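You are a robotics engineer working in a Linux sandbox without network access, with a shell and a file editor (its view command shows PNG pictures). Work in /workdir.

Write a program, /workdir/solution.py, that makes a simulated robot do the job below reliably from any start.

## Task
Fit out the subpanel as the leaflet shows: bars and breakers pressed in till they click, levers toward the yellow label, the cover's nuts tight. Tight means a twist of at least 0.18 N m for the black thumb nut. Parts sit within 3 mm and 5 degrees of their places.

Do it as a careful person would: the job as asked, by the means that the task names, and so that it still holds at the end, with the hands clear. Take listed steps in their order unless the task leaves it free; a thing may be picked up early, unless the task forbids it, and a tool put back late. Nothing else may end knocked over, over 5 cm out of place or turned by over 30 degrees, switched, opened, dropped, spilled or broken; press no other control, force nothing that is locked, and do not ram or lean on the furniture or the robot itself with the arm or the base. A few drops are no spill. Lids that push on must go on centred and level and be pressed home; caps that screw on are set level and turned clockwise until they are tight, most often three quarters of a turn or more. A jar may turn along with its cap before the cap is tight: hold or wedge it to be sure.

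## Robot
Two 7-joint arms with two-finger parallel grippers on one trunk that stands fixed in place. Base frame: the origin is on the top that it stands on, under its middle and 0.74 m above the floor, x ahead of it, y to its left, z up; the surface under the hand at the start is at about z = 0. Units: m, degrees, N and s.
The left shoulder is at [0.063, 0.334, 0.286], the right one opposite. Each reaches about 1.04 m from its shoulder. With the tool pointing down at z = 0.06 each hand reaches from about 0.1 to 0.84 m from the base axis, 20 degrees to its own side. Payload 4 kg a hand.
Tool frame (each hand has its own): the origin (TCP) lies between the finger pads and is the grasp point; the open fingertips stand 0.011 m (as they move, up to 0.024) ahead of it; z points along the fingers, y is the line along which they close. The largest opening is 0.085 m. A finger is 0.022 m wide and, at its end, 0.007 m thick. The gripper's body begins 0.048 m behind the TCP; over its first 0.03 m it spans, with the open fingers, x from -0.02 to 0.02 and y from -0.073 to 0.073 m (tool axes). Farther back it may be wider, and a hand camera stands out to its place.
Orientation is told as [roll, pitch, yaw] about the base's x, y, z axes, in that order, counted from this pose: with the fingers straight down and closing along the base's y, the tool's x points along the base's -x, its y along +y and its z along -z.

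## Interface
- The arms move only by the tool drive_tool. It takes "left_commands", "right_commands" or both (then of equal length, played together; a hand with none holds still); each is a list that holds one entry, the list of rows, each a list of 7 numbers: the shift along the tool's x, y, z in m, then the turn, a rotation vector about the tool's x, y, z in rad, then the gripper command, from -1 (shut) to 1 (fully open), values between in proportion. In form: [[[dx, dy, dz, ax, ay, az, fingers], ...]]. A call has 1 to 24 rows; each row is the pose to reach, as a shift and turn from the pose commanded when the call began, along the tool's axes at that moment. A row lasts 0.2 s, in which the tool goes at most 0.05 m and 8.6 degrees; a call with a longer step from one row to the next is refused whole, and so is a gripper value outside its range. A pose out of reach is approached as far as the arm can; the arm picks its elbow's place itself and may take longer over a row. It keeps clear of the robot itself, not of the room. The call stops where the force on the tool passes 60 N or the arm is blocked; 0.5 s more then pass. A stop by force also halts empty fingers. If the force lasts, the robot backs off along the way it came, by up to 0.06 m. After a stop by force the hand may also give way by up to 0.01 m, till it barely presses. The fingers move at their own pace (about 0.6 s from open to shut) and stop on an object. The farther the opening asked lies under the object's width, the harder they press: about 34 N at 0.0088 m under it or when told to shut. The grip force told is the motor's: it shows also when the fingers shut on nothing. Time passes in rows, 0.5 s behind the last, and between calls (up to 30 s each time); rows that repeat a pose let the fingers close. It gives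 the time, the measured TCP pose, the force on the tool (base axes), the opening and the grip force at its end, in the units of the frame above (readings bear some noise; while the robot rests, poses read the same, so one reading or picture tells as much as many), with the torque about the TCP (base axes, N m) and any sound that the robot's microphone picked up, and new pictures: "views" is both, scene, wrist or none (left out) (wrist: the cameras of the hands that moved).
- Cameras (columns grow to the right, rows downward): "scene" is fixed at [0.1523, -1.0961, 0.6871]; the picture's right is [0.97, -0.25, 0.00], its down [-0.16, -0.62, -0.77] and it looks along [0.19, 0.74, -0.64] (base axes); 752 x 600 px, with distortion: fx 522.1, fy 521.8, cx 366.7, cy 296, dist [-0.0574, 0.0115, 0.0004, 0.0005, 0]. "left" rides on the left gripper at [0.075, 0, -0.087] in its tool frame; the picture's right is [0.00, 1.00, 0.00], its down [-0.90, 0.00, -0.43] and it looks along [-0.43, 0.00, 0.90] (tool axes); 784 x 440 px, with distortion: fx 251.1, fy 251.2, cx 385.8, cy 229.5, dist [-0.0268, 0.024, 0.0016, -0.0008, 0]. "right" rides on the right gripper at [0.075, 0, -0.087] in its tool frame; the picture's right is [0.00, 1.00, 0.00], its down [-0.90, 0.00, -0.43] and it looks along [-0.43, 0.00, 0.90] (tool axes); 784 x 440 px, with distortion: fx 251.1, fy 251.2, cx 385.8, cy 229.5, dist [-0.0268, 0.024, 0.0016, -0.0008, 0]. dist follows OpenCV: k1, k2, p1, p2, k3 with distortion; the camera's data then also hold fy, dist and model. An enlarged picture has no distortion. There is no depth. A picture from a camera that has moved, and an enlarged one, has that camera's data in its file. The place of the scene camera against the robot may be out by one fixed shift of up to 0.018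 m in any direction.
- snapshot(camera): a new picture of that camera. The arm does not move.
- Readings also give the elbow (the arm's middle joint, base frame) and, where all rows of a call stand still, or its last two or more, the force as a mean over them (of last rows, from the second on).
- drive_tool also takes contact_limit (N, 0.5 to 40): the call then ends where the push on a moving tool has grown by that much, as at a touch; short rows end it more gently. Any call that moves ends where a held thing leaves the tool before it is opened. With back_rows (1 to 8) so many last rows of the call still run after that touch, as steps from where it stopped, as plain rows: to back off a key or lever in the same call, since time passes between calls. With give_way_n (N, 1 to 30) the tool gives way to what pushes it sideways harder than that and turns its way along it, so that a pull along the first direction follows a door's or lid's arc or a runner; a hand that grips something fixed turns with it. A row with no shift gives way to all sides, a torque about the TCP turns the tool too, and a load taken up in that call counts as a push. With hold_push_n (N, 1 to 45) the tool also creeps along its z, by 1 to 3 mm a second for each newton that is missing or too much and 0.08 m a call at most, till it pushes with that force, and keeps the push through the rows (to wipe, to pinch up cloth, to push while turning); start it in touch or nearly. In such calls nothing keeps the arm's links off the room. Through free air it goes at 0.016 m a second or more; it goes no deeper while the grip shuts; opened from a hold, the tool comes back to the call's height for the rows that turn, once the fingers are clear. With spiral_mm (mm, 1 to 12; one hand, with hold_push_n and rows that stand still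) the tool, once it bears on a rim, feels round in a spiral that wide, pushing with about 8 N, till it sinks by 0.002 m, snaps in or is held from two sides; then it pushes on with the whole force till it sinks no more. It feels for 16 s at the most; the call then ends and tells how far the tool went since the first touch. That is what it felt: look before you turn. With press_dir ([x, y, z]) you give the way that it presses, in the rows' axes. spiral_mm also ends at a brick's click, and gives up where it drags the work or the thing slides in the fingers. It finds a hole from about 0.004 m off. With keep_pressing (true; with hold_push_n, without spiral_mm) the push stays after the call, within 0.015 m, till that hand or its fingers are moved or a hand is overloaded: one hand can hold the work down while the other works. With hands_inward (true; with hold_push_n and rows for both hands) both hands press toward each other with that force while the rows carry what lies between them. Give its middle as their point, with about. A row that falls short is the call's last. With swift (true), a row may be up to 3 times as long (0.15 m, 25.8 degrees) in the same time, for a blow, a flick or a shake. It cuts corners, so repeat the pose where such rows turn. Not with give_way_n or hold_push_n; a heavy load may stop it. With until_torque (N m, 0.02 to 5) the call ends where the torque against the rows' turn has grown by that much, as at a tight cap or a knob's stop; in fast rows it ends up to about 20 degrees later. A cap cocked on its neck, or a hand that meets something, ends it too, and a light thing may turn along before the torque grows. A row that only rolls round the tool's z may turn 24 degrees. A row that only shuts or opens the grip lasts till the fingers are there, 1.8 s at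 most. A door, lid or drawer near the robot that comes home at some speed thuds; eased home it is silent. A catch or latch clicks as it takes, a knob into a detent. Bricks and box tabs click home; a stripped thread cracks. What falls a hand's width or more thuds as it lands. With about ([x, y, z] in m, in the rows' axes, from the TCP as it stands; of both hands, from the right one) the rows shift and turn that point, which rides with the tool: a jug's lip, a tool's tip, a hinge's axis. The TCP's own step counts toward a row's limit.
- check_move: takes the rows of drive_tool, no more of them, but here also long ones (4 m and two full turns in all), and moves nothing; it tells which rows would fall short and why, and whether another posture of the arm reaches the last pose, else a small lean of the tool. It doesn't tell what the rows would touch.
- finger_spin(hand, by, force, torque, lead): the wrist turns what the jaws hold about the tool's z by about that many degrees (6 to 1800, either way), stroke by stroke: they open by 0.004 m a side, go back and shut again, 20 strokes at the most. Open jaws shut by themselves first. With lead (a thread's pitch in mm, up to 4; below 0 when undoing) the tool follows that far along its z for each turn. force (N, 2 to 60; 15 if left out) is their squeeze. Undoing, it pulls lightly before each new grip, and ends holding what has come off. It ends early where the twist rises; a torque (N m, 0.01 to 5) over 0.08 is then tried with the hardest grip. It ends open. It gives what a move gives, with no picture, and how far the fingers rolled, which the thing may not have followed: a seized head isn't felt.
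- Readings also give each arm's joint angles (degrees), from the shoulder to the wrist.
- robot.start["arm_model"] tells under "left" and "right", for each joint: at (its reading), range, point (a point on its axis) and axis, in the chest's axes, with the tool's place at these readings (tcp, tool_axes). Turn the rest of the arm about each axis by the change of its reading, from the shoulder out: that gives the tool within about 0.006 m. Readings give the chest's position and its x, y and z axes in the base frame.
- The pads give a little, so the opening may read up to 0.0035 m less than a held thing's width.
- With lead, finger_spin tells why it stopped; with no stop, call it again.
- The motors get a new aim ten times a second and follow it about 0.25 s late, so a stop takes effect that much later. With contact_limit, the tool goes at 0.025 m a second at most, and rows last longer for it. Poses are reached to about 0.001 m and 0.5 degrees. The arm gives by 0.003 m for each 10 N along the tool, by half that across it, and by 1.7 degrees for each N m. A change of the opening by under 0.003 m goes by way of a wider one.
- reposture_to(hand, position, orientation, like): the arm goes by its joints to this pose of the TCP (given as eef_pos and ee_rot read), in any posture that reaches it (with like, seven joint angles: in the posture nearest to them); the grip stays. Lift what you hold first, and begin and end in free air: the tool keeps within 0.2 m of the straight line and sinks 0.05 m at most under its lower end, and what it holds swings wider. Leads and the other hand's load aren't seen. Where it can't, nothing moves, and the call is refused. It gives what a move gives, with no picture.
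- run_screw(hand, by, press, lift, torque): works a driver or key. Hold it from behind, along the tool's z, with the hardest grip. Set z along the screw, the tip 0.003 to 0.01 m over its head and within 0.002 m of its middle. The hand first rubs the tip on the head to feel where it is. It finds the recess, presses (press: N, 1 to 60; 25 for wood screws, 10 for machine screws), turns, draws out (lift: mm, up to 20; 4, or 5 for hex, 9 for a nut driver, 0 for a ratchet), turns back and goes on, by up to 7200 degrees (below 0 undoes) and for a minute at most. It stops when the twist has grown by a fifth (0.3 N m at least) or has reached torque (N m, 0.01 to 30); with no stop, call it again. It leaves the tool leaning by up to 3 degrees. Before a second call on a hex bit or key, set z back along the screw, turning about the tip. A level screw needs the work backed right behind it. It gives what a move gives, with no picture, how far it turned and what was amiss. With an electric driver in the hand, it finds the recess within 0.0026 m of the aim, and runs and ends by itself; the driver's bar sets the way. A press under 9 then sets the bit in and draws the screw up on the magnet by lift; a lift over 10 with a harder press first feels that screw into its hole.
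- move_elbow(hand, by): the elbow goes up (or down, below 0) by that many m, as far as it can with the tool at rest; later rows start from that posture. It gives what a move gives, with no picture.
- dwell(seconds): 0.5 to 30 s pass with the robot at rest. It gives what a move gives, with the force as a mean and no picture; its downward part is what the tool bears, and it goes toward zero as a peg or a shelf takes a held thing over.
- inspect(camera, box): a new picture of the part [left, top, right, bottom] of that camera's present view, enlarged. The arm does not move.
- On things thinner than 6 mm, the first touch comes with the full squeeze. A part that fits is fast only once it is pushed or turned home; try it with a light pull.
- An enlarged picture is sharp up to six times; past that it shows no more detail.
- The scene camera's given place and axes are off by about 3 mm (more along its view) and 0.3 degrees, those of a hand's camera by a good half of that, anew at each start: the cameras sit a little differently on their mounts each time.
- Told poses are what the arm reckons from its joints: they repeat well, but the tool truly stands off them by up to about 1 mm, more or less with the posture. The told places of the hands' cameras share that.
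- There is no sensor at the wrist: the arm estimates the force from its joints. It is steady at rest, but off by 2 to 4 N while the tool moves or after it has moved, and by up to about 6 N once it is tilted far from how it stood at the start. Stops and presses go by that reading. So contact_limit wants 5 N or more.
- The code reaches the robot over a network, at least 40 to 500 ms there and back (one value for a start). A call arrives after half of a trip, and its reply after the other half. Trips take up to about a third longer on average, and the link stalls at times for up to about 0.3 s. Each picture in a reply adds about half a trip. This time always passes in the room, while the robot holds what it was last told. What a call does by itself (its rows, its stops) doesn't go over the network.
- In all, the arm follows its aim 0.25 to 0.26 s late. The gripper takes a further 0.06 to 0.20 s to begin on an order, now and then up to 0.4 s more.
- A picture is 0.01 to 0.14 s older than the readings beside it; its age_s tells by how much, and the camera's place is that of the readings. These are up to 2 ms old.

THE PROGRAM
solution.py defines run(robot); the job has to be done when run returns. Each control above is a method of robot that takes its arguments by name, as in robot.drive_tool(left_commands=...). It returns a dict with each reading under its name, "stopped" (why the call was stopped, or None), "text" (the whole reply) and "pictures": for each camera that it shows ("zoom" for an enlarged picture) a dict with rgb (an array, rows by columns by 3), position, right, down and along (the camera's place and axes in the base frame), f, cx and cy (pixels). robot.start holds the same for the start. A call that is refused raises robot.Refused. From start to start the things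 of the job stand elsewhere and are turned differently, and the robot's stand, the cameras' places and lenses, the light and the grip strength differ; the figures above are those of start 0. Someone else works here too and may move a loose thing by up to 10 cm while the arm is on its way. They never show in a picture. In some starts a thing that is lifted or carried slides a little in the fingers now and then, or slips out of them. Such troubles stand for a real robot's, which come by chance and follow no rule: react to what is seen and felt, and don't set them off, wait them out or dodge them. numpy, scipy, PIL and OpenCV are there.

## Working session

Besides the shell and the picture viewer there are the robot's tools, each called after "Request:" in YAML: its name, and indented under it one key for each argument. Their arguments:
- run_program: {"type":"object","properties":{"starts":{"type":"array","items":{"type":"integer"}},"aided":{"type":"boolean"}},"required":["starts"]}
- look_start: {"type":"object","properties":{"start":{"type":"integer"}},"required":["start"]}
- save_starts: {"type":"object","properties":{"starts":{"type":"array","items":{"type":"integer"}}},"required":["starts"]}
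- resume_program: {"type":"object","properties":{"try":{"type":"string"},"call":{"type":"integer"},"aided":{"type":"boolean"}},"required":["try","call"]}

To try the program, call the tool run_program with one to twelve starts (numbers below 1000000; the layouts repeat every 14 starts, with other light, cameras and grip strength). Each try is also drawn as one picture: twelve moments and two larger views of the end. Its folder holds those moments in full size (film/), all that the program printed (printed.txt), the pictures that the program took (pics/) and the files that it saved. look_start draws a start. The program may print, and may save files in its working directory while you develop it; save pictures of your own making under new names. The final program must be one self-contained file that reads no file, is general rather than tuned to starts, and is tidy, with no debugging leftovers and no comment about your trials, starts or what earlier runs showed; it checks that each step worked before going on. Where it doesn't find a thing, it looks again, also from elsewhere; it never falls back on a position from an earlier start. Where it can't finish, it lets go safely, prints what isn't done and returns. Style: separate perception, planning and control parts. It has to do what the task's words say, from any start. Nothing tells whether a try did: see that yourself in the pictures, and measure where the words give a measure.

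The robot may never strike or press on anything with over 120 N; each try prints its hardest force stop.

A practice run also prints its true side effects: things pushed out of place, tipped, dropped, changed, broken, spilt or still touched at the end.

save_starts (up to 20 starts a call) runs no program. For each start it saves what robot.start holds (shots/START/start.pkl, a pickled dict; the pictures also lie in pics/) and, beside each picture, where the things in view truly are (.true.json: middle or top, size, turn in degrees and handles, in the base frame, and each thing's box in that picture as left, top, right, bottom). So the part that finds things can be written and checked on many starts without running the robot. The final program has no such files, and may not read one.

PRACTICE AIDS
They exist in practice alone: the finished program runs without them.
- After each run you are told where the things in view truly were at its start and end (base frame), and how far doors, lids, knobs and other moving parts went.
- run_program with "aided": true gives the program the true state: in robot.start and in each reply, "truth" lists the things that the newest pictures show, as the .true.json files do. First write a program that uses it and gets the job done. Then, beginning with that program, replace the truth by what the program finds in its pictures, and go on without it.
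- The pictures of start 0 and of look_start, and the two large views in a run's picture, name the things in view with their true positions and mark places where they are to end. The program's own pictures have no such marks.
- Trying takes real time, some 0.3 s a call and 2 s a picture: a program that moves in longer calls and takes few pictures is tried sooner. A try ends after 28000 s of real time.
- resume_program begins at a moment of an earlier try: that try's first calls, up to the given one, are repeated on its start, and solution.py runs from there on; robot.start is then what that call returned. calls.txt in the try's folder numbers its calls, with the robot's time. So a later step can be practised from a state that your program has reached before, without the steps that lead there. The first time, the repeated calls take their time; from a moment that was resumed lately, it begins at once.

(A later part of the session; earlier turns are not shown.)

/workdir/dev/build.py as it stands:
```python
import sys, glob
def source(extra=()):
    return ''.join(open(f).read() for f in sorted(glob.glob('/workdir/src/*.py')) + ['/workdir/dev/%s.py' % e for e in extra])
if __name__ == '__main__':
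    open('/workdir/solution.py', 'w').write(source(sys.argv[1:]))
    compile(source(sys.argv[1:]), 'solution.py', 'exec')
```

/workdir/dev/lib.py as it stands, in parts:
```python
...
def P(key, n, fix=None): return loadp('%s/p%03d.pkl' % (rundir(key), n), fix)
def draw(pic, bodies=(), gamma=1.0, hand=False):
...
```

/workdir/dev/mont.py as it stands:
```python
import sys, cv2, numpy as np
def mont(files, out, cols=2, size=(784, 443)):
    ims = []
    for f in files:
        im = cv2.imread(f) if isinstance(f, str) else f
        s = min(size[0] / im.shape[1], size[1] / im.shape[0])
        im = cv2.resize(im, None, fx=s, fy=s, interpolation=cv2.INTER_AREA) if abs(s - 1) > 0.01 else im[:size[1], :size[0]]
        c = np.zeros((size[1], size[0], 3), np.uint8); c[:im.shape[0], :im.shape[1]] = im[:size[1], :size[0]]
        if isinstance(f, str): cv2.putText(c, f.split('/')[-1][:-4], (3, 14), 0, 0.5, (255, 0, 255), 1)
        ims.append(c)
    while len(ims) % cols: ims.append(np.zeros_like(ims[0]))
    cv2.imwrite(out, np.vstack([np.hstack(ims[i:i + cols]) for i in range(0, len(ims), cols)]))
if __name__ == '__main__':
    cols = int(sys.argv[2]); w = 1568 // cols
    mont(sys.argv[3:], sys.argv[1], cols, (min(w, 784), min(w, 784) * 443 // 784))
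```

Request:
run_program:
  starts: [28,29,30,31,32,33,34]

```text
start 28: the program ran to its end; ended at 55 s after 25 calls; force stops 0; side effects: none; picture: runs/014_start28/film.png
truly, at the start (base frame, m): subpanel housing middle [0.356, -0.306, 0.044], turned -72.0 degrees; cable grommet middle [0.24, 0.183, 0.019], turned 121.0 degrees; cable grommet middle [0.18, 0.05, 0.015], turned -41.0 degrees; subpanel cover middle [0.369, -0.667, 0.015], turned 4.0 degrees; green double breaker middle [0.24, 0.271, 0.033], turned -37.0 degrees; red breaker middle [0.405, 0.271, 0.033], turned -39.0 degrees; yellow breaker middle [0.381, 0.122, 0.037], turned 25.0 degrees; blue breaker middle [0.483, 0.18, 0.037], turned 93.0 degrees; red breaker middle [0.146, -0.014, 0.033], turned 68.0 degrees; blue breaker middle [0.456, 0.034, 0.037], turned 32.0 degrees; yellow breaker middle [0.437, -0.057, 0.033], turned -94.0 degrees; white neutral bar middle [0.369, -0.667, 0.016], turned 4.0 degrees; green ground bar middle [0.322, 0.014, 0.016], turned 1.0 degrees; black thumb nut middle [0.158, 0.127, 0.011], turned 18.0 degrees; black thumb nut middle [0.317, 0.059, 0.015], turned 120.0 degrees; cream breaker tray middle [0.375, 0.09, 0.007], turned -90.0 degrees
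truly, at the end (base frame, m): subpanel housing middle [0.356, -0.306, 0.044], turned -72.0 degrees; cable grommet middle [0.24, 0.183, 0.019], turned 121.0 degrees; cable grommet middle [0.18, 0.05, 0.015], turned -41.0 degrees; subpanel cover middle [0.369, -0.667, 0.015], turned 4.0 degrees; green double breaker middle [0.24, 0.271, 0.033], turned -37.0 degrees; red breaker middle [0.405, 0.271, 0.033], turned -39.0 degrees; yellow breaker middle [0.381, 0.122, 0.037], turned 25.0 degrees; blue breaker middle [0.483, 0.18, 0.037], turned 93.0 degrees; red breaker middle [0.146, -0.014, 0.033], turned 68.0 degrees; blue breaker middle [0.456, 0.034, 0.037], turned 32.0 degrees; yellow breaker middle [0.437, -0.057, 0.033], turned -94.0 degrees; white neutral bar middle [0.369, -0.667, 0.016], turned 4.0 degrees; green ground bar middle [0.322, 0.014, 0.016], turned 1.0 degrees; black thumb nut middle [0.158, 0.127, 0.011], turned 18.0 degrees; black thumb nut middle [0.317, 0.059, 0.015], turned 120.0 degrees; cream breaker tray middle [0.375, 0.09, 0.007], turned -90.0 degrees
{'call': 69.00776171684265, 'n': 18, 'pic': 16.144174814224243} 85.60372042655945

start 29: the program ran to its end; ended at 61 s after 25 calls; force stops 0; side effects: none; picture: runs/014_start29/film.png
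truly, at the start (base frame, m): subpanel housing middle [0.363, 0.107, 0.044], turned -7.0 degrees; cable grommet middle [0.378, 0.476, 0.019], turned -155.0 degrees; cable grommet middle [0.474, 0.293, 0.015], turned 34.0 degrees; subpanel cover middle [0.365, -0.26, 0.015], turned -8.0 degrees; green double breaker middle [0.335, 0.294, 0.033], turned -64.0 degrees; red breaker middle [0.361, 0.66, 0.033], turned 175.0 degrees; yellow breaker middle [0.533, 0.293, 0.033], turned -176.0 degrees; blue breaker middle [0.224, 0.308, 0.033], turned -53.0 degrees; red breaker middle [0.467, 0.672, 0.033], turned -89.0 degrees; blue breaker middle [0.498, 0.553, 0.037], turned -97.0 degrees; yellow breaker middle [0.486, 0.511, 0.037], turned -89.0 degrees; white neutral bar middle [0.365, -0.26, 0.016], turned -8.0 degrees; green ground bar middle [0.194, 0.583, 0.012], turned -67.0 degrees; black thumb nut middle [0.267, 0.688, 0.011], turned -15.0 degrees; black thumb nut middle [0.536, 0.424, 0.015], turned -47.0 degrees; cream breaker tray middle [0.387, 0.483, 0.007], turned -89.0 degrees
truly, at the end (base frame, m): subpanel housing middle [0.363, 0.107, 0.044], turned -7.0 degrees; cable grommet middle [0.378, 0.476, 0.019], turned -155.0 degrees; cable grommet middle [0.474, 0.293, 0.015], turned 34.0 degrees; subpanel cover middle [0.365, -0.26, 0.015], turned -8.0 degrees; green double breaker middle [0.335, 0.294, 0.033], turned -64.0 degrees; red breaker middle [0.361, 0.66, 0.033], turned 175.0 degrees; yellow breaker middle [0.533, 0.293, 0.033], turned -176.0 degrees; blue breaker middle [0.224, 0.308, 0.033], turned -53.0 degrees; red breaker middle [0.467, 0.672, 0.033], turned -89.0 degrees; blue breaker middle [0.498, 0.553, 0.037], turned -97.0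 degrees; yellow breaker middle [0.486, 0.511, 0.037], turned -89.0 degrees; white neutral bar middle [0.365, -0.26, 0.016], turned -8.0 degrees; green ground bar middle [0.194, 0.583, 0.012], turned -67.0 degrees; black thumb nut middle [0.267, 0.688, 0.011], turned -15.0 degrees; black thumb nut middle [0.536, 0.424, 0.015], turned -47.0 degrees; brown cover tray middle [0.365, -0.26, 0.007], turned -98.0 degrees
[ 62.   3.   0. 107.  31.  59. 104.] [ 52.   3. -11. 107.  32.  60. 103.]
{'call': 65.40888166427612, 'n': 18, 'pic': 21.18056869506836} 87.05351948738098

start 30: the program ran to its end; ended at 57 s after 25 calls; force stops 0; side effects: none; picture: runs/014_start30/film.png
truly, at the start (base frame, m): subpanel housing middle [0.347, 0.179, 0.044], turned -170.0 degrees; cable grommet middle [0.16, 0.658, 0.015], turned -124.0 degrees; cable grommet middle [0.341, 0.514, 0.019], turned 43.0 degrees; subpanel cover middle [0.387, -0.262, 0.015], turned 6.0 degrees; green double breaker middle [0.152, 0.417, 0.033], turned 169.0 degrees; red breaker middle [0.342, 0.424, 0.037], turned -177.0 degrees; yellow breaker middle [0.475, 0.464, 0.037], turned -90.0 degrees; blue breaker middle [0.176, 0.541, 0.033], turned 47.0 degrees; red breaker middle [0.246, 0.683, 0.033], turned -5.0 degrees; blue breaker middle [0.475, 0.412, 0.037], turned -90.0 degrees; yellow breaker middle [0.456, 0.56, 0.037], turned -121.0 degrees; white neutral bar middle [0.443, -0.014, 0.012], turned 159.0 degrees; green ground bar middle [0.297, 0.49, 0.016], turned -90.0 degrees; black thumb nut middle [0.39, 0.413, 0.015], turned 160.0 degrees; black thumb nut middle [0.395, 0.334, 0.013], turned -16.0 degrees; brown cover tray middle [0.387, -0.262, 0.007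], turned -84.0 degrees
truly, at the end (base frame, m): subpanel housing middle [0.347, 0.179, 0.044], turned -170.0 degrees; cable grommet middle [0.16, 0.658, 0.015], turned -124.0 degrees; cable grommet middle [0.341, 0.514, 0.019], turned 43.0 degrees; subpanel cover middle [0.387, -0.262, 0.015], turned 6.0 degrees; green double breaker middle [0.152, 0.417, 0.033], turned 169.0 degrees; red breaker middle [0.342, 0.424, 0.037], turned -177.0 degrees; yellow breaker middle [0.475, 0.464, 0.037], turned -90.0 degrees; blue breaker middle [0.176, 0.541, 0.033], turned 47.0 degrees; red breaker middle [0.246, 0.683, 0.033], turned -5.0 degrees; blue breaker middle [0.475, 0.412, 0.037], turned -90.0 degrees; yellow breaker middle [0.456, 0.56, 0.037], turned -121.0 degrees; white neutral bar middle [0.443, -0.014, 0.012], turned 159.0 degrees; green ground bar middle [0.297, 0.49, 0.016], turned -90.0 degrees; black thumb nut middle [0.39, 0.413, 0.015], turned 160.0 degrees; black thumb nut middle [0.395, 0.334, 0.013], turned -16.0 degrees; brown cover tray middle [0.387, -0.262, 0.007], turned -84.0 degrees
{'call': 66.0176694393158, 'n': 18, 'pic': 20.47878646850586} 86.96654963493347

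start 31: the program ran to its end; ended at 59 s after 25 calls; force stops 0; side effects: none; picture: runs/014_start31/film.png
truly, at the start (base frame, m): subpanel housing middle [0.346, 0.22, 0.044], turned -91.0 degrees; cable grommet middle [0.043, 0.603, 0.015], turned -112.0 degrees; cable grommet middle [0.126, 0.213, 0.015], turned 173.0 degrees; subpanel cover middle [0.287, -0.211, 0.015], turned 2.0 degrees; green double breaker middle [0.33, 0.478, 0.037], turned -90.0 degrees; red breaker middle [0.239, 0.47, 0.037], turned 37.0 degrees; yellow breaker middle [0.425, 0.514, 0.037], turned -90.0 degrees; blue breaker middle [0.096, 0.521, 0.033], turned 68.0 degrees; red breaker middle [0.4, 0.749, 0.033], turned 8.0 degrees; blue breaker middle [0.333, 0.555, 0.037], turned 176.0 degrees; yellow breaker middle [0.328, 0.735, 0.033], turned 75.0 degrees; white neutral bar middle [0.189, -0.015, 0.012], turned 160.0 degrees; green ground bar middle [0.206, 0.703, 0.012], turned 143.0 degrees; black thumb nut middle [0.189, 0.609, 0.015], turned 88.0 degrees; black thumb nut middle [0.153, 0.413, 0.011], turned 159.0 degrees; subpanel leaflet middle [0.59, 0.168, 0.133], turned -89.0 degrees
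truly, at the end (base frame, m): subpanel housing middle [0.346, 0.22, 0.044], turned -91.0 degrees; cable grommet middle [0.043, 0.603, 0.015], turned -112.0 degrees; cable grommet middle [0.126, 0.213, 0.015], turned 173.0 degrees; subpanel cover middle [0.287, -0.211, 0.015], turned 2.0 degrees; green double breaker middle [0.33, 0.478, 0.037], turned -90.0 degrees; red breaker middle [0.239, 0.47, 0.037], turned 37.0 degrees; yellow breaker middle [0.425, 0.514, 0.037], turned -90.0 degrees; blue breaker middle [0.096, 0.521, 0.033], turned 68.0 degrees; red breaker middle [0.4, 0.749, 0.033], turned 8.0 degrees; blue breaker middle [0.333, 0.555, 0.037], turned 176.0 degrees; yellow breaker middle [0.328, 0.735, 0.033], turned 75.0 degrees; white neutral bar middle [0.189, -0.015, 0.012], turned 160.0 degrees; green ground bar middle [0.206, 0.703, 0.012], turned 143.0 degrees; black thumb nut middle [0.189, 0.609, 0.015], turned 88.0 degrees; black thumb nut middle [0.153, 0.413, 0.011], turned 159.0 degrees; cream breaker tray middle [0.325, 0.54, 0.007], turned -90.0 degrees
[ 62.   3.   0. 107.  31.  59. 104.] [ 51.   3. -12. 107.  32.  59. 103.]
{'call': 63.977129220962524, 'n': 18, 'pic': 19.708815574645996} 84.16567707061768

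start 32: the program ran to its end; ended at 64 s after 25 calls; force stops 0; side effects: none; picture: runs/014_start32/film.png
truly, at the start (base frame, m): subpanel housing middle [0.297, -0.243, 0.044], turned 178.0 degrees; cable grommet middle [0.088, 0.218, 0.015], turned 24.0 degrees; cable grommet middle [0.219, 0.214, 0.019], turned -42.0 degrees; subpanel cover middle [0.294, -0.594, 0.015], turned 9.0 degrees; green double breaker middle [0.265, 0.335, 0.033], turned -176.0 degrees; red breaker middle [0.348, 0.315, 0.033], turned 72.0 degrees; yellow breaker middle [0.113, -0.047, 0.033], turned 32.0 degrees; blue breaker middle [0.451, 0.082, 0.037], turned 35.0 degrees; red breaker middle [0.3, 0.133, 0.037], turned 29.0 degrees; blue breaker middle [0.116, 0.108, 0.033], turned 172.0 degrees; yellow breaker middle [0.425, 0.217, 0.037], turned -59.0 degrees; white neutral bar middle [0.269, -0.397, 0.012], turned -170.0 degrees; green ground bar middle [0.307, 0.045, 0.016], turned 180.0 degrees; black thumb nut middle [0.178, 0.124, 0.015], turned -86.0 degrees; black thumb nut middle [0.487, -0.021, 0.011], turned -38.0 degrees; subpanel leaflet middle [0.639, -0.199, 0.133], turned -92.0 degrees
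truly, at the end (base frame, m): subpanel housing middle [0.297, -0.243, 0.044], turned 178.0 degrees; cable grommet middle [0.088, 0.218, 0.015], turned 24.0 degrees; cable grommet middle [0.219, 0.214, 0.019], turned -42.0 degrees; subpanel cover middle [0.294, -0.594, 0.015], turned 9.0 degrees; green double breaker middle [0.265, 0.335, 0.033], turned -176.0 degrees; red breaker middle [0.348, 0.315, 0.033], turned 72.0 degrees; yellow breaker middle [0.113, -0.047, 0.033], turned 32.0 degrees; blue breaker middle [0.451, 0.082, 0.037], turned 35.0 degrees; red breaker middle [0.3, 0.133, 0.037], turned 29.0 degrees; blue breaker middle [0.116, 0.108, 0.033], turned 172.0 degrees; yellow breaker middle [0.425, 0.217, 0.037], turned -59.0 degrees; white neutral bar middle [0.269, -0.397, 0.012], turned -170.0 degrees; green ground bar middle [0.307, 0.045, 0.016], turned 180.0 degrees; black thumb nut middle [0.178, 0.124, 0.015], turned -86.0 degrees; black thumb nut middle [0.487, -0.021, 0.011], turned -38.0 degrees; brown cover tray middle [0.294, -0.594, 0.007], turned -81.0 degrees
{'call': 74.49918675422668, 'n': 18, 'pic': 19.386165618896484} 94.35150074958801

start 33: the program ran to its end; ended at 54 s after 25 calls; force stops 0; side effects: none; picture: runs/014_start33/film.png
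truly, at the start (base frame, m): subpanel housing middle [0.368, 0.219, 0.044], turned -82.0 degrees; cable grommet middle [0.105, 0.418, 0.015], turned 146.0 degrees; cable grommet middle [0.093, 0.249, 0.015], turned 33.0 degrees; subpanel cover middle [0.287, -0.226, 0.015], turned -3.0 degrees; green double breaker middle [0.33, 0.478, 0.037], turned -90.0 degrees; red breaker middle [0.312, 0.543, 0.037], turned 86.0 degrees; yellow breaker middle [0.431, 0.482, 0.037], turned -121.0 degrees; blue breaker middle [0.101, 0.513, 0.033], turned 177.0 degrees; red breaker middle [0.322, 0.724, 0.033], turned 122.0 degrees; blue breaker middle [0.547, 0.49, 0.033], turned 23.0 degrees; yellow breaker middle [0.425, 0.566, 0.037], turned -90.0 degrees; white neutral bar middle [0.183, -0.028, 0.012], turned 14.0 degrees; green ground bar middle [0.247, 0.54, 0.016], turned -90.0 degrees; black thumb nut middle [0.43, 0.611, 0.015], turned -141.0 degrees; black thumb nut middle [0.128, 0.68, 0.011], turned 132.0 degrees; subpanel leaflet middle [0.628, 0.198, 0.133], turned -88.0 degrees
truly, at the end (base frame, m): subpanel housing middle [0.368, 0.219, 0.044], turned -82.0 degrees; cable grommet middle [0.105, 0.418, 0.015], turned 146.0 degrees; cable grommet middle [0.093, 0.249, 0.015], turned 33.0 degrees; subpanel cover middle [0.287, -0.226, 0.015], turned -3.0 degrees; green double breaker middle [0.33, 0.478, 0.037], turned -90.0 degrees; red breaker middle [0.312, 0.543, 0.037], turned 86.0 degrees; yellow breaker middle [0.431, 0.482, 0.037], turned -121.0 degrees; blue breaker middle [0.101, 0.513, 0.033], turned 177.0 degrees; red breaker middle [0.322, 0.724, 0.033], turned 122.0 degrees; blue breaker middle [0.547, 0.49, 0.033], turned 23.0 degrees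; yellow breaker middle [0.425, 0.566, 0.037], turned -90.0 degrees; white neutral bar middle [0.183, -0.028, 0.012], turned 14.0 degrees; green ground bar middle [0.247, 0.54, 0.016], turned -90.0 degrees; black thumb nut middle [0.43, 0.611, 0.015], turned -141.0 degrees; black thumb nut middle [0.128, 0.68, 0.011], turned 132.0 degrees; cream breaker tray middle [0.325, 0.54, 0.007], turned -90.0 degrees
{'call': 63.47372031211853, 'n': 18, 'pic': 18.455992937088013} 82.39405965805054

start 34: the program ran to its end; ended at 59 s after 25 calls; force stops 0; side effects: none; picture: runs/014_start34/film.png
truly, at the start (base frame, m): subpanel housing middle [0.43, 0.174, 0.044], turned -85.0 degrees; cable grommet middle [0.482, 0.674, 0.015], turned -144.0 degrees; cable grommet middle [0.258, 0.075, 0.015], turned -116.0 degrees; subpanel cover middle [0.338, -0.271, 0.015], turned 11.0 degrees; green double breaker middle [0.38, 0.428, 0.037], turned -90.0 degrees; red breaker middle [0.475, 0.568, 0.037], turned -90.0 degrees; yellow breaker middle [0.475, 0.464, 0.037], turned -90.0 degrees; blue breaker middle [0.237, 0.687, 0.033], turned -160.0 degrees; red breaker middle [0.304, 0.455, 0.037], turned 179.0 degrees; blue breaker middle [0.475, 0.412, 0.037], turned -90.0 degrees; yellow breaker middle [0.419, 0.678, 0.033], turned 180.0 degrees; white neutral bar middle [0.455, -0.056, 0.012], turned 156.0 degrees; green ground bar middle [0.165, 0.371, 0.012], turned 80.0 degrees; black thumb nut middle [0.203, 0.215, 0.011], turned -22.0 degrees; black thumb nut middle [0.23, 0.333, 0.011], turned -176.0 degrees; subpanel leaflet middle [0.689, 0.152, 0.133], turned -91.0 degrees
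truly, at the end (base frame, m): subpanel housing middle [0.43, 0.174, 0.044], turned -85.0 degrees; cable grommet middle [0.482, 0.674, 0.015], turned -144.0 degrees; cable grommet middle [0.258, 0.075, 0.015], turned -116.0 degrees; subpanel cover middle [0.338, -0.271, 0.015], turned 11.0 degrees; green double breaker middle [0.38, 0.428, 0.037], turned -90.0 degrees; red breaker middle [0.475, 0.568, 0.037], turned -90.0 degrees; yellow breaker middle [0.475, 0.464, 0.037], turned -90.0 degrees; blue breaker middle [0.237, 0.687, 0.033], turned -160.0 degrees; red breaker middle [0.304, 0.455, 0.037], turned 179.0 degrees; blue breaker middle [0.475, 0.412, 0.037], turned -90.0 degrees; yellow breaker middle [0.419, 0.678, 0.033], turned 180.0 degrees; white neutral bar middle [0.455, -0.056, 0.012], turned 156.0 degrees; green ground bar middle [0.165, 0.371, 0.012], turned 80.0 degrees; black thumb nut middle [0.203, 0.215, 0.011], turned -22.0 degrees; black thumb nut middle [0.23, 0.333, 0.011], turned -176.0 degrees; brown cover tray middle [0.338, -0.271, 0.007], turned -79.0 degrees
[ 62.   3.   0. 107.  31.  59. 104.] [ 56.   3.  -7. 107.  31.  59. 104.]
{'call': 66.58915853500366, 'n': 18, 'pic': 18.211629152297974} 85.29454207420349
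```

Request:
run_program:
  starts: [35,36,37,38,39,40,41]

```text
start 35: the program ran to its end; ended at 52 s after 25 calls; force stops 0; side effects: none; picture: runs/015_start35/film.png
truly, at the start (base frame, m): subpanel housing middle [0.328, 0.125, 0.044], turned -169.0 degrees; cable grommet middle [0.175, 0.592, 0.015], turned 19.0 degrees; cable grommet middle [0.157, 0.337, 0.015], turned 112.0 degrees; subpanel cover middle [0.323, -0.266, 0.015], turned -7.0 degrees; green double breaker middle [0.142, 0.519, 0.033], turned 76.0 degrees; red breaker middle [0.277, 0.66, 0.033], turned 94.0 degrees; yellow breaker middle [0.288, 0.565, 0.037], turned 117.0 degrees; blue breaker middle [0.406, 0.536, 0.037], turned 5.0 degrees; red breaker middle [0.439, 0.707, 0.033], turned -147.0 degrees; blue breaker middle [0.475, 0.412, 0.037], turned -90.0 degrees; yellow breaker middle [0.466, 0.533, 0.037], turned 162.0 degrees; white neutral bar middle [0.445, -0.092, 0.012], turned -178.0 degrees; green ground bar middle [0.335, 0.461, 0.016], turned -8.0 degrees; black thumb nut middle [0.24, 0.448, 0.016], turned -134.0 degrees; black thumb nut middle [0.137, 0.441, 0.011], turned -26.0 degrees; subpanel leaflet middle [0.659, 0.124, 0.133], turned -82.0 degrees
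truly, at the end (base frame, m): subpanel housing middle [0.328, 0.125, 0.044], turned -169.0 degrees; cable grommet middle [0.175, 0.592, 0.015], turned 19.0 degrees; cable grommet middle [0.157, 0.337, 0.015], turned 112.0 degrees; subpanel cover middle [0.323, -0.266, 0.015], turned -7.0 degrees; green double breaker middle [0.142, 0.519, 0.033], turned 76.0 degrees; red breaker middle [0.277, 0.66, 0.033], turned 94.0 degrees; yellow breaker middle [0.288, 0.565, 0.037], turned 117.0 degrees; blue breaker middle [0.406, 0.536, 0.037], turned 5.0 degrees; red breaker middle [0.439, 0.707, 0.033], turned -147.0 degrees; blue breaker middle [0.475, 0.412, 0.037], turned -90.0 degrees; yellow breaker middle [0.466, 0.533, 0.037], turned 162.0 degrees; white neutral bar middle [0.445, -0.092, 0.012], turned -178.0 degrees; green ground bar middle [0.335, 0.461, 0.016], turned -8.0 degrees; black thumb nut middle [0.24, 0.448, 0.016], turned -134.0 degrees; black thumb nut middle [0.137, 0.441, 0.011], turned -26.0 degrees; brown cover tray middle [0.323, -0.266, 0.007], turned -97.0 degrees
[ 62.   3.   0. 107.  31.  59. 104.] [ 51.   3. -12. 107.  32.  59. 104.]
{'call': 62.75640916824341, 'n': 18, 'pic': 20.439889669418335} 83.65270113945007

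start 36: the program ran to its end; ended at 58 s after 25 calls; force stops 0; side effects: none; picture: runs/015_start36/film.png
truly, at the start (base frame, m): subpanel housing middle [0.302, 0.15, 0.044], turned 0.0 degrees; cable grommet middle [0.229, 0.645, 0.015], turned 60.0 degrees; cable grommet middle [0.28, 0.574, 0.019], turned 126.0 degrees; subpanel cover middle [0.368, -0.228, 0.015], turned 10.0 degrees; green double breaker middle [0.397, 0.418, 0.037], turned -87.0 degrees; red breaker middle [0.54, 0.296, 0.033], turned 6.0 degrees; yellow breaker middle [0.49, 0.458, 0.037], turned -87.0 degrees; blue breaker middle [0.391, 0.552, 0.037], turned -87.0 degrees; red breaker middle [0.158, 0.365, 0.033], turned 123.0 degrees; blue breaker middle [0.493, 0.406, 0.037], turned -87.0 degrees; yellow breaker middle [0.491, 0.564, 0.037], turned -48.0 degrees; white neutral bar middle [0.226, -0.014, 0.012], turned -149.0 degrees; green ground bar middle [0.396, 0.673, 0.012], turned 153.0 degrees; black thumb nut middle [0.313, 0.504, 0.015], turned -56.0 degrees; black thumb nut middle [0.099, 0.474, 0.011], turned -76.0 degrees; cream breaker tray middle [0.389, 0.48, 0.007], turned -87.0 degrees
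truly, at the end (base frame, m): subpanel housing middle [0.302, 0.15, 0.044], turned 0.0 degrees; cable grommet middle [0.229, 0.645, 0.015], turned 60.0 degrees; cable grommet middle [0.28, 0.574, 0.019], turned 126.0 degrees; subpanel cover middle [0.368, -0.228, 0.015], turned 10.0 degrees; green double breaker middle [0.397, 0.418, 0.037], turned -87.0 degrees; red breaker middle [0.54, 0.296, 0.033], turned 6.0 degrees; yellow breaker middle [0.49, 0.458, 0.037], turned -87.0 degrees; blue breaker middle [0.391, 0.552, 0.037], turned -87.0 degrees; red breaker middle [0.158, 0.365, 0.033], turned 123.0 degrees; blue breaker middle [0.493, 0.406, 0.037], turned -87.0 degrees; yellow breaker middle [0.491, 0.564, 0.037], turned -48.0 degrees; green ground bar middle [0.396, 0.673, 0.012], turned 153.0 degrees; black thumb nut middle [0.313, 0.504, 0.015], turned -56.0 degrees; black thumb nut middle [0.099, 0.474, 0.011], turned -76.0 degrees; brown cover tray middle [0.368, -0.228, 0.007], turned -80.0 degrees; cream breaker tray middle [0.389, 0.48, 0.007], turned -87.0 degrees
[  42.    6.    0.   94.    0.   80. -132.] [  37.    6.   -6.   94.    1.   80. -134.]
[ 62.   3.   0. 107.  31.  59. 104.] [ 51.   3. -12. 107.  32.  60. 103.]
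{'call': 67.01329350471497, 'n': 18, 'pic': 19.43535327911377} 86.93441700935364

start 37: the program ran to its end; ended at 54 s after 25 calls; force stops 0; side effects: none; picture: runs/015_start37/film.png
truly, at the start (base frame, m): subpanel housing middle [0.392, 0.17, 0.044], turned -87.0 degrees; cable grommet middle [0.504, 0.659, 0.015], turned 67.0 degrees; cable grommet middle [0.235, 0.437, 0.019], turned -26.0 degrees; subpanel cover middle [0.352, -0.254, 0.015], turned 12.0 degrees; green double breaker middle [0.131, 0.48, 0.033], turned 55.0 degrees; red breaker middle [0.475, 0.568, 0.037], turned -90.0 degrees; yellow breaker middle [0.462, 0.437, 0.037], turned -152.0 degrees; blue breaker middle [0.324, 0.561, 0.037], turned 161.0 degrees; red breaker middle [0.108, 0.583, 0.033], turned -43.0 degrees; blue breaker middle [0.176, 0.197, 0.033], turned 16.0 degrees; yellow breaker middle [0.361, 0.702, 0.033], turned -55.0 degrees; white neutral bar middle [0.489, -0.077, 0.012], turned -177.0 degrees; green ground bar middle [0.37, 0.462, 0.016], turned 150.0 degrees; black thumb nut middle [0.444, 0.659, 0.011], turned 71.0 degrees; black thumb nut middle [0.139, 0.328, 0.011], turned 54.0 degrees; cream breaker tray middle [0.375, 0.49, 0.007], turned -90.0 degrees
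truly, at the end (base frame, m): subpanel housing middle [0.392, 0.17, 0.044], turned -87.0 degrees; cable grommet middle [0.504, 0.659, 0.015], turned 67.0 degrees; cable grommet middle [0.235, 0.437, 0.019], turned -26.0 degrees; subpanel cover middle [0.352, -0.254, 0.015], turned 12.0 degrees; green double breaker middle [0.131, 0.48, 0.033], turned 55.0 degrees; red breaker middle [0.475, 0.568, 0.037], turned -90.0 degrees; yellow breaker middle [0.462, 0.437, 0.037], turned -152.0 degrees; blue breaker middle [0.324, 0.561, 0.037], turned 161.0 degrees; red breaker middle [0.108, 0.583, 0.033], turned -43.0 degrees; blue breaker middle [0.176, 0.197, 0.033], turned 16.0 degrees; yellow breaker middle [0.361, 0.702, 0.033], turned -55.0 degrees; white neutral bar middle [0.489, -0.077, 0.012], turned -177.0 degrees; green ground bar middle [0.37, 0.462, 0.016], turned 150.0 degrees; black thumb nut middle [0.444, 0.659, 0.011], turned 71.0 degrees; black thumb nut middle [0.139, 0.328, 0.011], turned 54.0 degrees; brown cover tray middle [0.352, -0.254, 0.007], turned -78.0 degrees
[ 62.   3.   0. 107.  31.  59. 104.] [ 52.   3. -11. 107.  32.  59. 103.]
{'call': 63.0389506816864, 'n': 18, 'pic': 17.3684983253479} 80.90163326263428

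start 38: the program ran to its end; ended at 57 s after 25 calls; force stops 0; side effects: none; picture: runs/015_start38/film.png
truly, at the start (base frame, m): subpanel housing middle [0.388, -0.296, 0.044], turned 94.0 degrees; cable grommet middle [0.186, -0.09, 0.015], turned -15.0 degrees; cable grommet middle [0.153, -0.013, 0.015], turned 28.0 degrees; subpanel cover middle [0.386, -0.621, 0.015], turned -3.0 degrees; green double breaker middle [0.38, 0.028, 0.037], turned -90.0 degrees; red breaker middle [0.267, 0.291, 0.033], turned -136.0 degrees; yellow breaker middle [0.473, -0.072, 0.033], turned 93.0 degrees; blue breaker middle [0.396, 0.303, 0.033], turned -73.0 degrees; red breaker middle [0.371, 0.14, 0.037], turned 133.0 degrees; blue breaker middle [0.493, 0.183, 0.037], turned -71.0 degrees; yellow breaker middle [0.475, 0.116, 0.037], turned -90.0 degrees; white neutral bar middle [0.386, -0.621, 0.016], turned -3.0 degrees; green ground bar middle [0.297, 0.09, 0.016], turned -90.0 degrees; black thumb nut middle [0.157, -0.167, 0.011], turned 3.0 degrees; subpanel leaflet middle [0.666, -0.181, 0.133], turned -92.0 degrees; cream breaker tray middle [0.375, 0.09, 0.007], turned -90.0 degrees
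truly, at the end (base frame, m): subpanel housing middle [0.388, -0.296, 0.044], turned 94.0 degrees; cable grommet middle [0.186, -0.09, 0.015], turned -15.0 degrees; cable grommet middle [0.153, -0.013, 0.015], turned 28.0 degrees; subpanel cover middle [0.386, -0.621, 0.015], turned -3.0 degrees; green double breaker middle [0.38, 0.028, 0.037], turned -90.0 degrees; red breaker middle [0.267, 0.291, 0.033], turned -136.0 degrees; yellow breaker middle [0.473, -0.072, 0.033], turned 93.0 degrees; blue breaker middle [0.396, 0.303, 0.033], turned -73.0 degrees; red breaker middle [0.371, 0.14, 0.037], turned 133.0 degrees; blue breaker middle [0.493, 0.183, 0.037], turned -71.0 degrees; yellow breaker middle [0.475, 0.116, 0.037], turned -90.0 degrees; white neutral bar middle [0.386, -0.621, 0.016], turned -3.0 degrees; green ground bar middle [0.297, 0.09, 0.016], turned -90.0 degrees; black thumb nut middle [0.155, 0.088, 0.011], turned 174.0 degrees; black thumb nut middle [0.157, -0.167, 0.011], turned 3.0 degrees; cream breaker tray middle [0.375, 0.09, 0.007], turned -90.0 degrees
{'call': 67.55671501159668, 'n': 18, 'pic': 18.317450523376465} 86.34783458709717

start 39: the program ran to its end; ended at 53 s after 25 calls; force stops 0; side effects: none; picture: runs/015_start39/film.png
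truly, at the start (base frame, m): subpanel housing middle [0.324, 0.161, 0.044], turned -6.0 degrees; cable grommet middle [0.218, 0.643, 0.015], turned -29.0 degrees; cable grommet middle [0.295, 0.342, 0.015], turned -32.0 degrees; subpanel cover middle [0.373, -0.264, 0.015], turned 9.0 degrees; green double breaker middle [0.376, 0.708, 0.033], turned -179.0 degrees; red breaker middle [0.462, 0.71, 0.033], turned 51.0 degrees; yellow breaker middle [0.374, 0.429, 0.037], turned -104.0 degrees; blue breaker middle [0.492, 0.538, 0.037], turned 44.0 degrees; red breaker middle [0.175, 0.411, 0.033], turned 128.0 degrees; blue breaker middle [0.475, 0.412, 0.037], turned -90.0 degrees; yellow breaker middle [0.134, 0.669, 0.033], turned 143.0 degrees; white neutral bar middle [0.209, -0.064, 0.012], turned 164.0 degrees; green ground bar middle [0.338, 0.512, 0.016], turned 174.0 degrees; black thumb nut middle [0.186, 0.482, 0.011], turned -19.0 degrees; black thumb nut middle [0.149, 0.338, 0.011], turned 32.0 degrees; subpanel leaflet middle [0.673, 0.124, 0.133], turned -86.0 degrees
truly, at the end (base frame, m): subpanel housing middle [0.324, 0.161, 0.044], turned -6.0 degrees; cable grommet middle [0.218, 0.643, 0.015], turned -29.0 degrees; cable grommet middle [0.295, 0.342, 0.015], turned -32.0 degrees; subpanel cover middle [0.373, -0.264, 0.015], turned 9.0 degrees; green double breaker middle [0.376, 0.708, 0.033], turned -179.0 degrees; red breaker middle [0.462, 0.71, 0.033], turned 51.0 degrees; yellow breaker middle [0.374, 0.429, 0.037], turned -104.0 degrees; blue breaker middle [0.492, 0.538, 0.037], turned 44.0 degrees; red breaker middle [0.175, 0.411, 0.033], turned 128.0 degrees; blue breaker middle [0.475, 0.412, 0.037], turned -90.0 degrees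; yellow breaker middle [0.134, 0.669, 0.033], turned 143.0 degrees; white neutral bar middle [0.209, -0.064, 0.012], turned 164.0 degrees; green ground bar middle [0.338, 0.512, 0.016], turned 174.0 degrees; black thumb nut middle [0.186, 0.482, 0.011], turned -19.0 degrees; black thumb nut middle [0.149, 0.338, 0.011], turned 32.0 degrees; brown cover tray middle [0.373, -0.264, 0.007], turned -81.0 degrees
[ 62.   3.   0. 107.  31.  59. 104.] [ 51.   3. -12. 107.  32.  60. 103.]
{'call': 62.57472896575928, 'n': 18, 'pic': 23.12091374397278} 86.15916705131531

start 40: the program ran to its end; ended at 54 s after 25 calls; force stops 0; side effects: none; picture: runs/015_start40/film.png
truly, at the start (base frame, m): subpanel housing middle [0.376, 0.178, 0.044], turned -92.0 degrees; cable grommet middle [0.206, 0.316, 0.015], turned -96.0 degrees; cable grommet middle [0.201, 0.198, 0.015], turned -122.0 degrees; subpanel cover middle [0.356, -0.253, 0.015], turned 3.0 degrees; green double breaker middle [0.38, 0.428, 0.037], turned -90.0 degrees; red breaker middle [0.475, 0.568, 0.037], turned -90.0 degrees; yellow breaker middle [0.532, 0.294, 0.033], turned 175.0 degrees; blue breaker middle [0.28, 0.438, 0.037], turned 158.0 degrees; red breaker middle [0.363, 0.663, 0.033], turned -119.0 degrees; blue breaker middle [0.482, 0.449, 0.037], turned 22.0 degrees; yellow breaker middle [0.519, 0.672, 0.033], turned 19.0 degrees; white neutral bar middle [0.466, -0.062, 0.012], turned 152.0 degrees; green ground bar middle [0.144, 0.452, 0.012], turned 144.0 degrees; black thumb nut middle [0.305, 0.542, 0.015], turned 51.0 degrees; black thumb nut middle [0.039, 0.455, 0.011], turned -27.0 degrees; cream breaker tray middle [0.375, 0.49, 0.007], turned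 -90.0 degrees
truly, at the end (base frame, m): subpanel housing middle [0.376, 0.178, 0.044], turned -92.0 degrees; cable grommet middle [0.206, 0.316, 0.015], turned -96.0 degrees; cable grommet middle [0.201, 0.198, 0.015], turned -122.0 degrees; subpanel cover middle [0.356, -0.253, 0.015], turned 3.0 degrees; green double breaker middle [0.38, 0.428, 0.037], turned -90.0 degrees; red breaker middle [0.475, 0.568, 0.037], turned -90.0 degrees; yellow breaker middle [0.532, 0.294, 0.033], turned 175.0 degrees; blue breaker middle [0.28, 0.438, 0.037], turned 158.0 degrees; red breaker middle [0.363, 0.663, 0.033], turned -119.0 degrees; blue breaker middle [0.482, 0.449, 0.037], turned 22.0 degrees; yellow breaker middle [0.519, 0.672, 0.033], turned 19.0 degrees; white neutral bar middle [0.466, -0.062, 0.012], turned 152.0 degrees; green ground bar middle [0.144, 0.452, 0.012], turned 144.0 degrees; black thumb nut middle [0.305, 0.542, 0.015], turned 51.0 degrees; black thumb nut middle [0.039, 0.455, 0.011], turned -27.0 degrees; brown cover tray middle [0.356, -0.253, 0.007], turned -87.0 degrees
[ 62.   3.   0. 107.  31.  59. 104.] [ 51.   3. -12. 107.  32.  59. 103.]
{'call': 65.95785284042358, 'n': 18, 'pic': 18.09903335571289} 84.50280427932739

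start 41: the program ran to its end; ended at 58 s after 25 calls; force stops 0; side effects: none; picture: runs/015_start41/film.png
truly, at the start (base frame, m): subpanel housing middle [0.241, -0.029, 0.044], turned -87.0 degrees; cable grommet middle [0.438, 0.293, 0.019], turned -56.0 degrees; cable grommet middle [0.332, 0.451, 0.019], turned 174.0 degrees; subpanel cover middle [0.338, -0.374, 0.015], turned 6.0 degrees; green double breaker middle [0.488, 0.088, 0.033], turned -5.0 degrees; red breaker middle [0.459, 0.473, 0.037], turned -111.0 degrees; yellow breaker middle [0.412, 0.556, 0.033], turned -158.0 degrees; blue breaker middle [0.139, 0.254, 0.033], turned 8.0 degrees; red breaker middle [0.27, 0.575, 0.033], turned -86.0 degrees; blue breaker middle [0.527, 0.551, 0.033], turned -44.0 degrees; yellow breaker middle [0.44, 0.181, 0.033], turned 148.0 degrees; white neutral bar middle [0.338, -0.374, 0.016], turned 6.0 degrees; green ground bar middle [0.157, 0.425, 0.012], turned -8.0 degrees; black thumb nut middle [0.341, 0.352, 0.015], turned -55.0 degrees; black thumb nut middle [0.501, 0.172, 0.011], turned 88.0 degrees; subpanel leaflet middle [0.649, 0.04, 0.133], turned -88.0 degrees
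truly, at the end (base frame, m): subpanel housing middle [0.241, -0.029, 0.044], turned -87.0 degrees; cable grommet middle [0.438, 0.293, 0.019], turned -56.0 degrees; cable grommet middle [0.332, 0.451, 0.019], turned 174.0 degrees; subpanel cover middle [0.338, -0.374, 0.015], turned 6.0 degrees; green double breaker middle [0.488, 0.088, 0.033], turned -5.0 degrees; red breaker middle [0.459, 0.473, 0.037], turned -111.0 degrees; yellow breaker middle [0.412, 0.556, 0.033], turned -158.0 degrees; blue breaker middle [0.139, 0.254, 0.033], turned 8.0 degrees; red breaker middle [0.27, 0.575, 0.033], turned -86.0 degrees; blue breaker middle [0.527, 0.551, 0.033], turned -44.0 degrees; yellow breaker middle [0.44, 0.181, 0.033], turned 148.0 degrees; white neutral bar middle [0.338, -0.374, 0.016], turned 6.0 degrees; green ground bar middle [0.157, 0.425, 0.012], turned -8.0 degrees; black thumb nut middle [0.341, 0.352, 0.015], turned -55.0 degrees; black thumb nut middle [0.501, 0.172, 0.011], turned 88.0 degrees; subpanel leaflet middle [0.649, 0.04, 0.133], turned -88.0 degrees
[ 62.   3.   0. 107.  31.  59. 104.] [ 51.   3. -12. 107.  32.  59. 103.]
{'call': 70.62021017074585, 'n': 18, 'pic': 21.85369563102722} 92.95409846305847
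```

```bash
cd /workdir && cat >> dev/lib.py <<'EOF'
def survey_pics(i, n=6): return [P(('014' if i < 7 else '015') + '_start%d' % (28 + i), k) for k in range(1, n + 1)]
EOF
cat > /tmp/v.py <<'EOF'
import sys; sys.path.insert(0, '/workdir/dev')
from lib import *
ims = [draw(survey_pics(i, 7)[6])[:400, 130:650] for i in range(14)]
ims += [ims[0] * 0] * 2
cv2.imwrite('/tmp/a.png', np.vstack([np.hstack(ims[i:i+4]) for i in (0, 4, 8, 12)]))
EOF
rm -f /tmp/a.png; python3 /tmp/v.py
```

```text
(no output)
```

View /tmp/a.png

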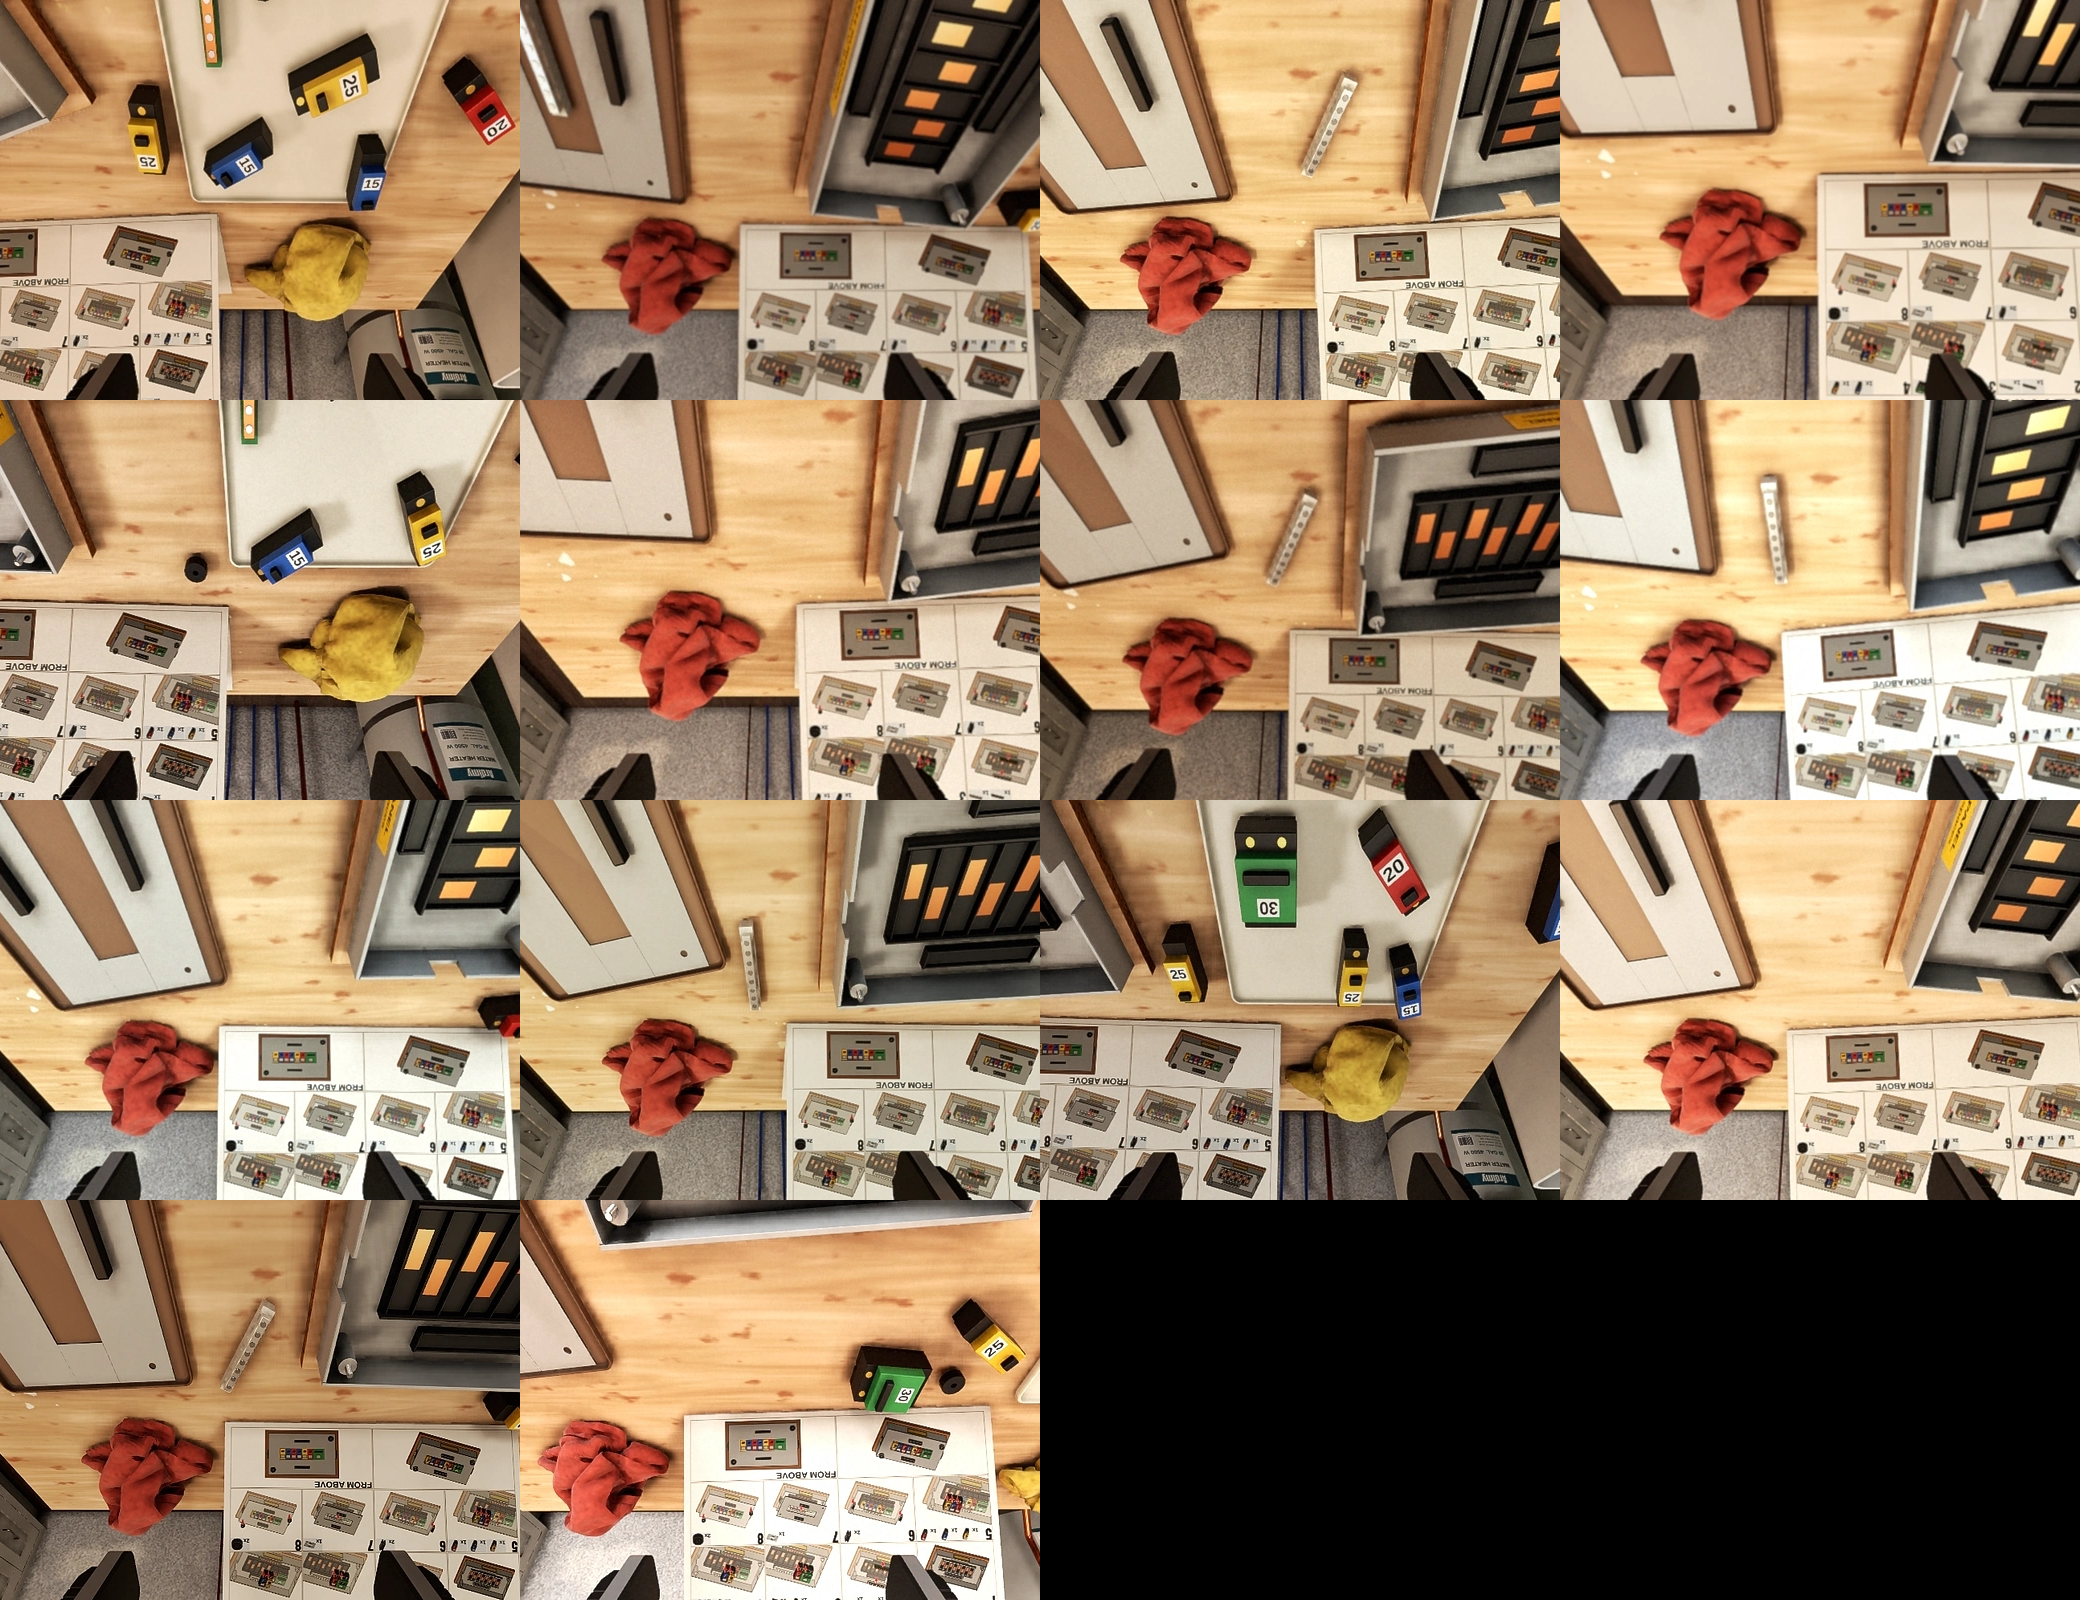

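```bash
cd /workdir && cat > /tmp/v.py <<'EOF'
import sys; sys.path.insert(0, '/workdir/dev')
from lib import *
c = [(150,252),(808,255),(1385,255),(1907,207),(145,642),(878,638),(1357,658),(1855,660),(292,1057),(858,1052),(1200,1050),(1860,1057),(302,1452),(762,1443)]
ims = []
for i, (x, y) in enumerate(c):
    im = survey_pics(i, 7)[6].rgb[..., ::-1]
    x, y = x % 520 + 130, y % 400
    ims.append(cv2.resize(im[y - 22:y + 22, x - 44:x + 44], None, fx=3.4, fy=3.4, interpolation=cv2.INTER_CUBIC))
ims += [ims[0] * 0]
cv2.imwrite('/tmp/a.png', np.vstack([np.hstack(ims[i:i+5]) for i in (0, 5, 10)]))
EOF
rm -f /tmp/a.png; python3 /tmp/v.py
```

```text
(no output)
```

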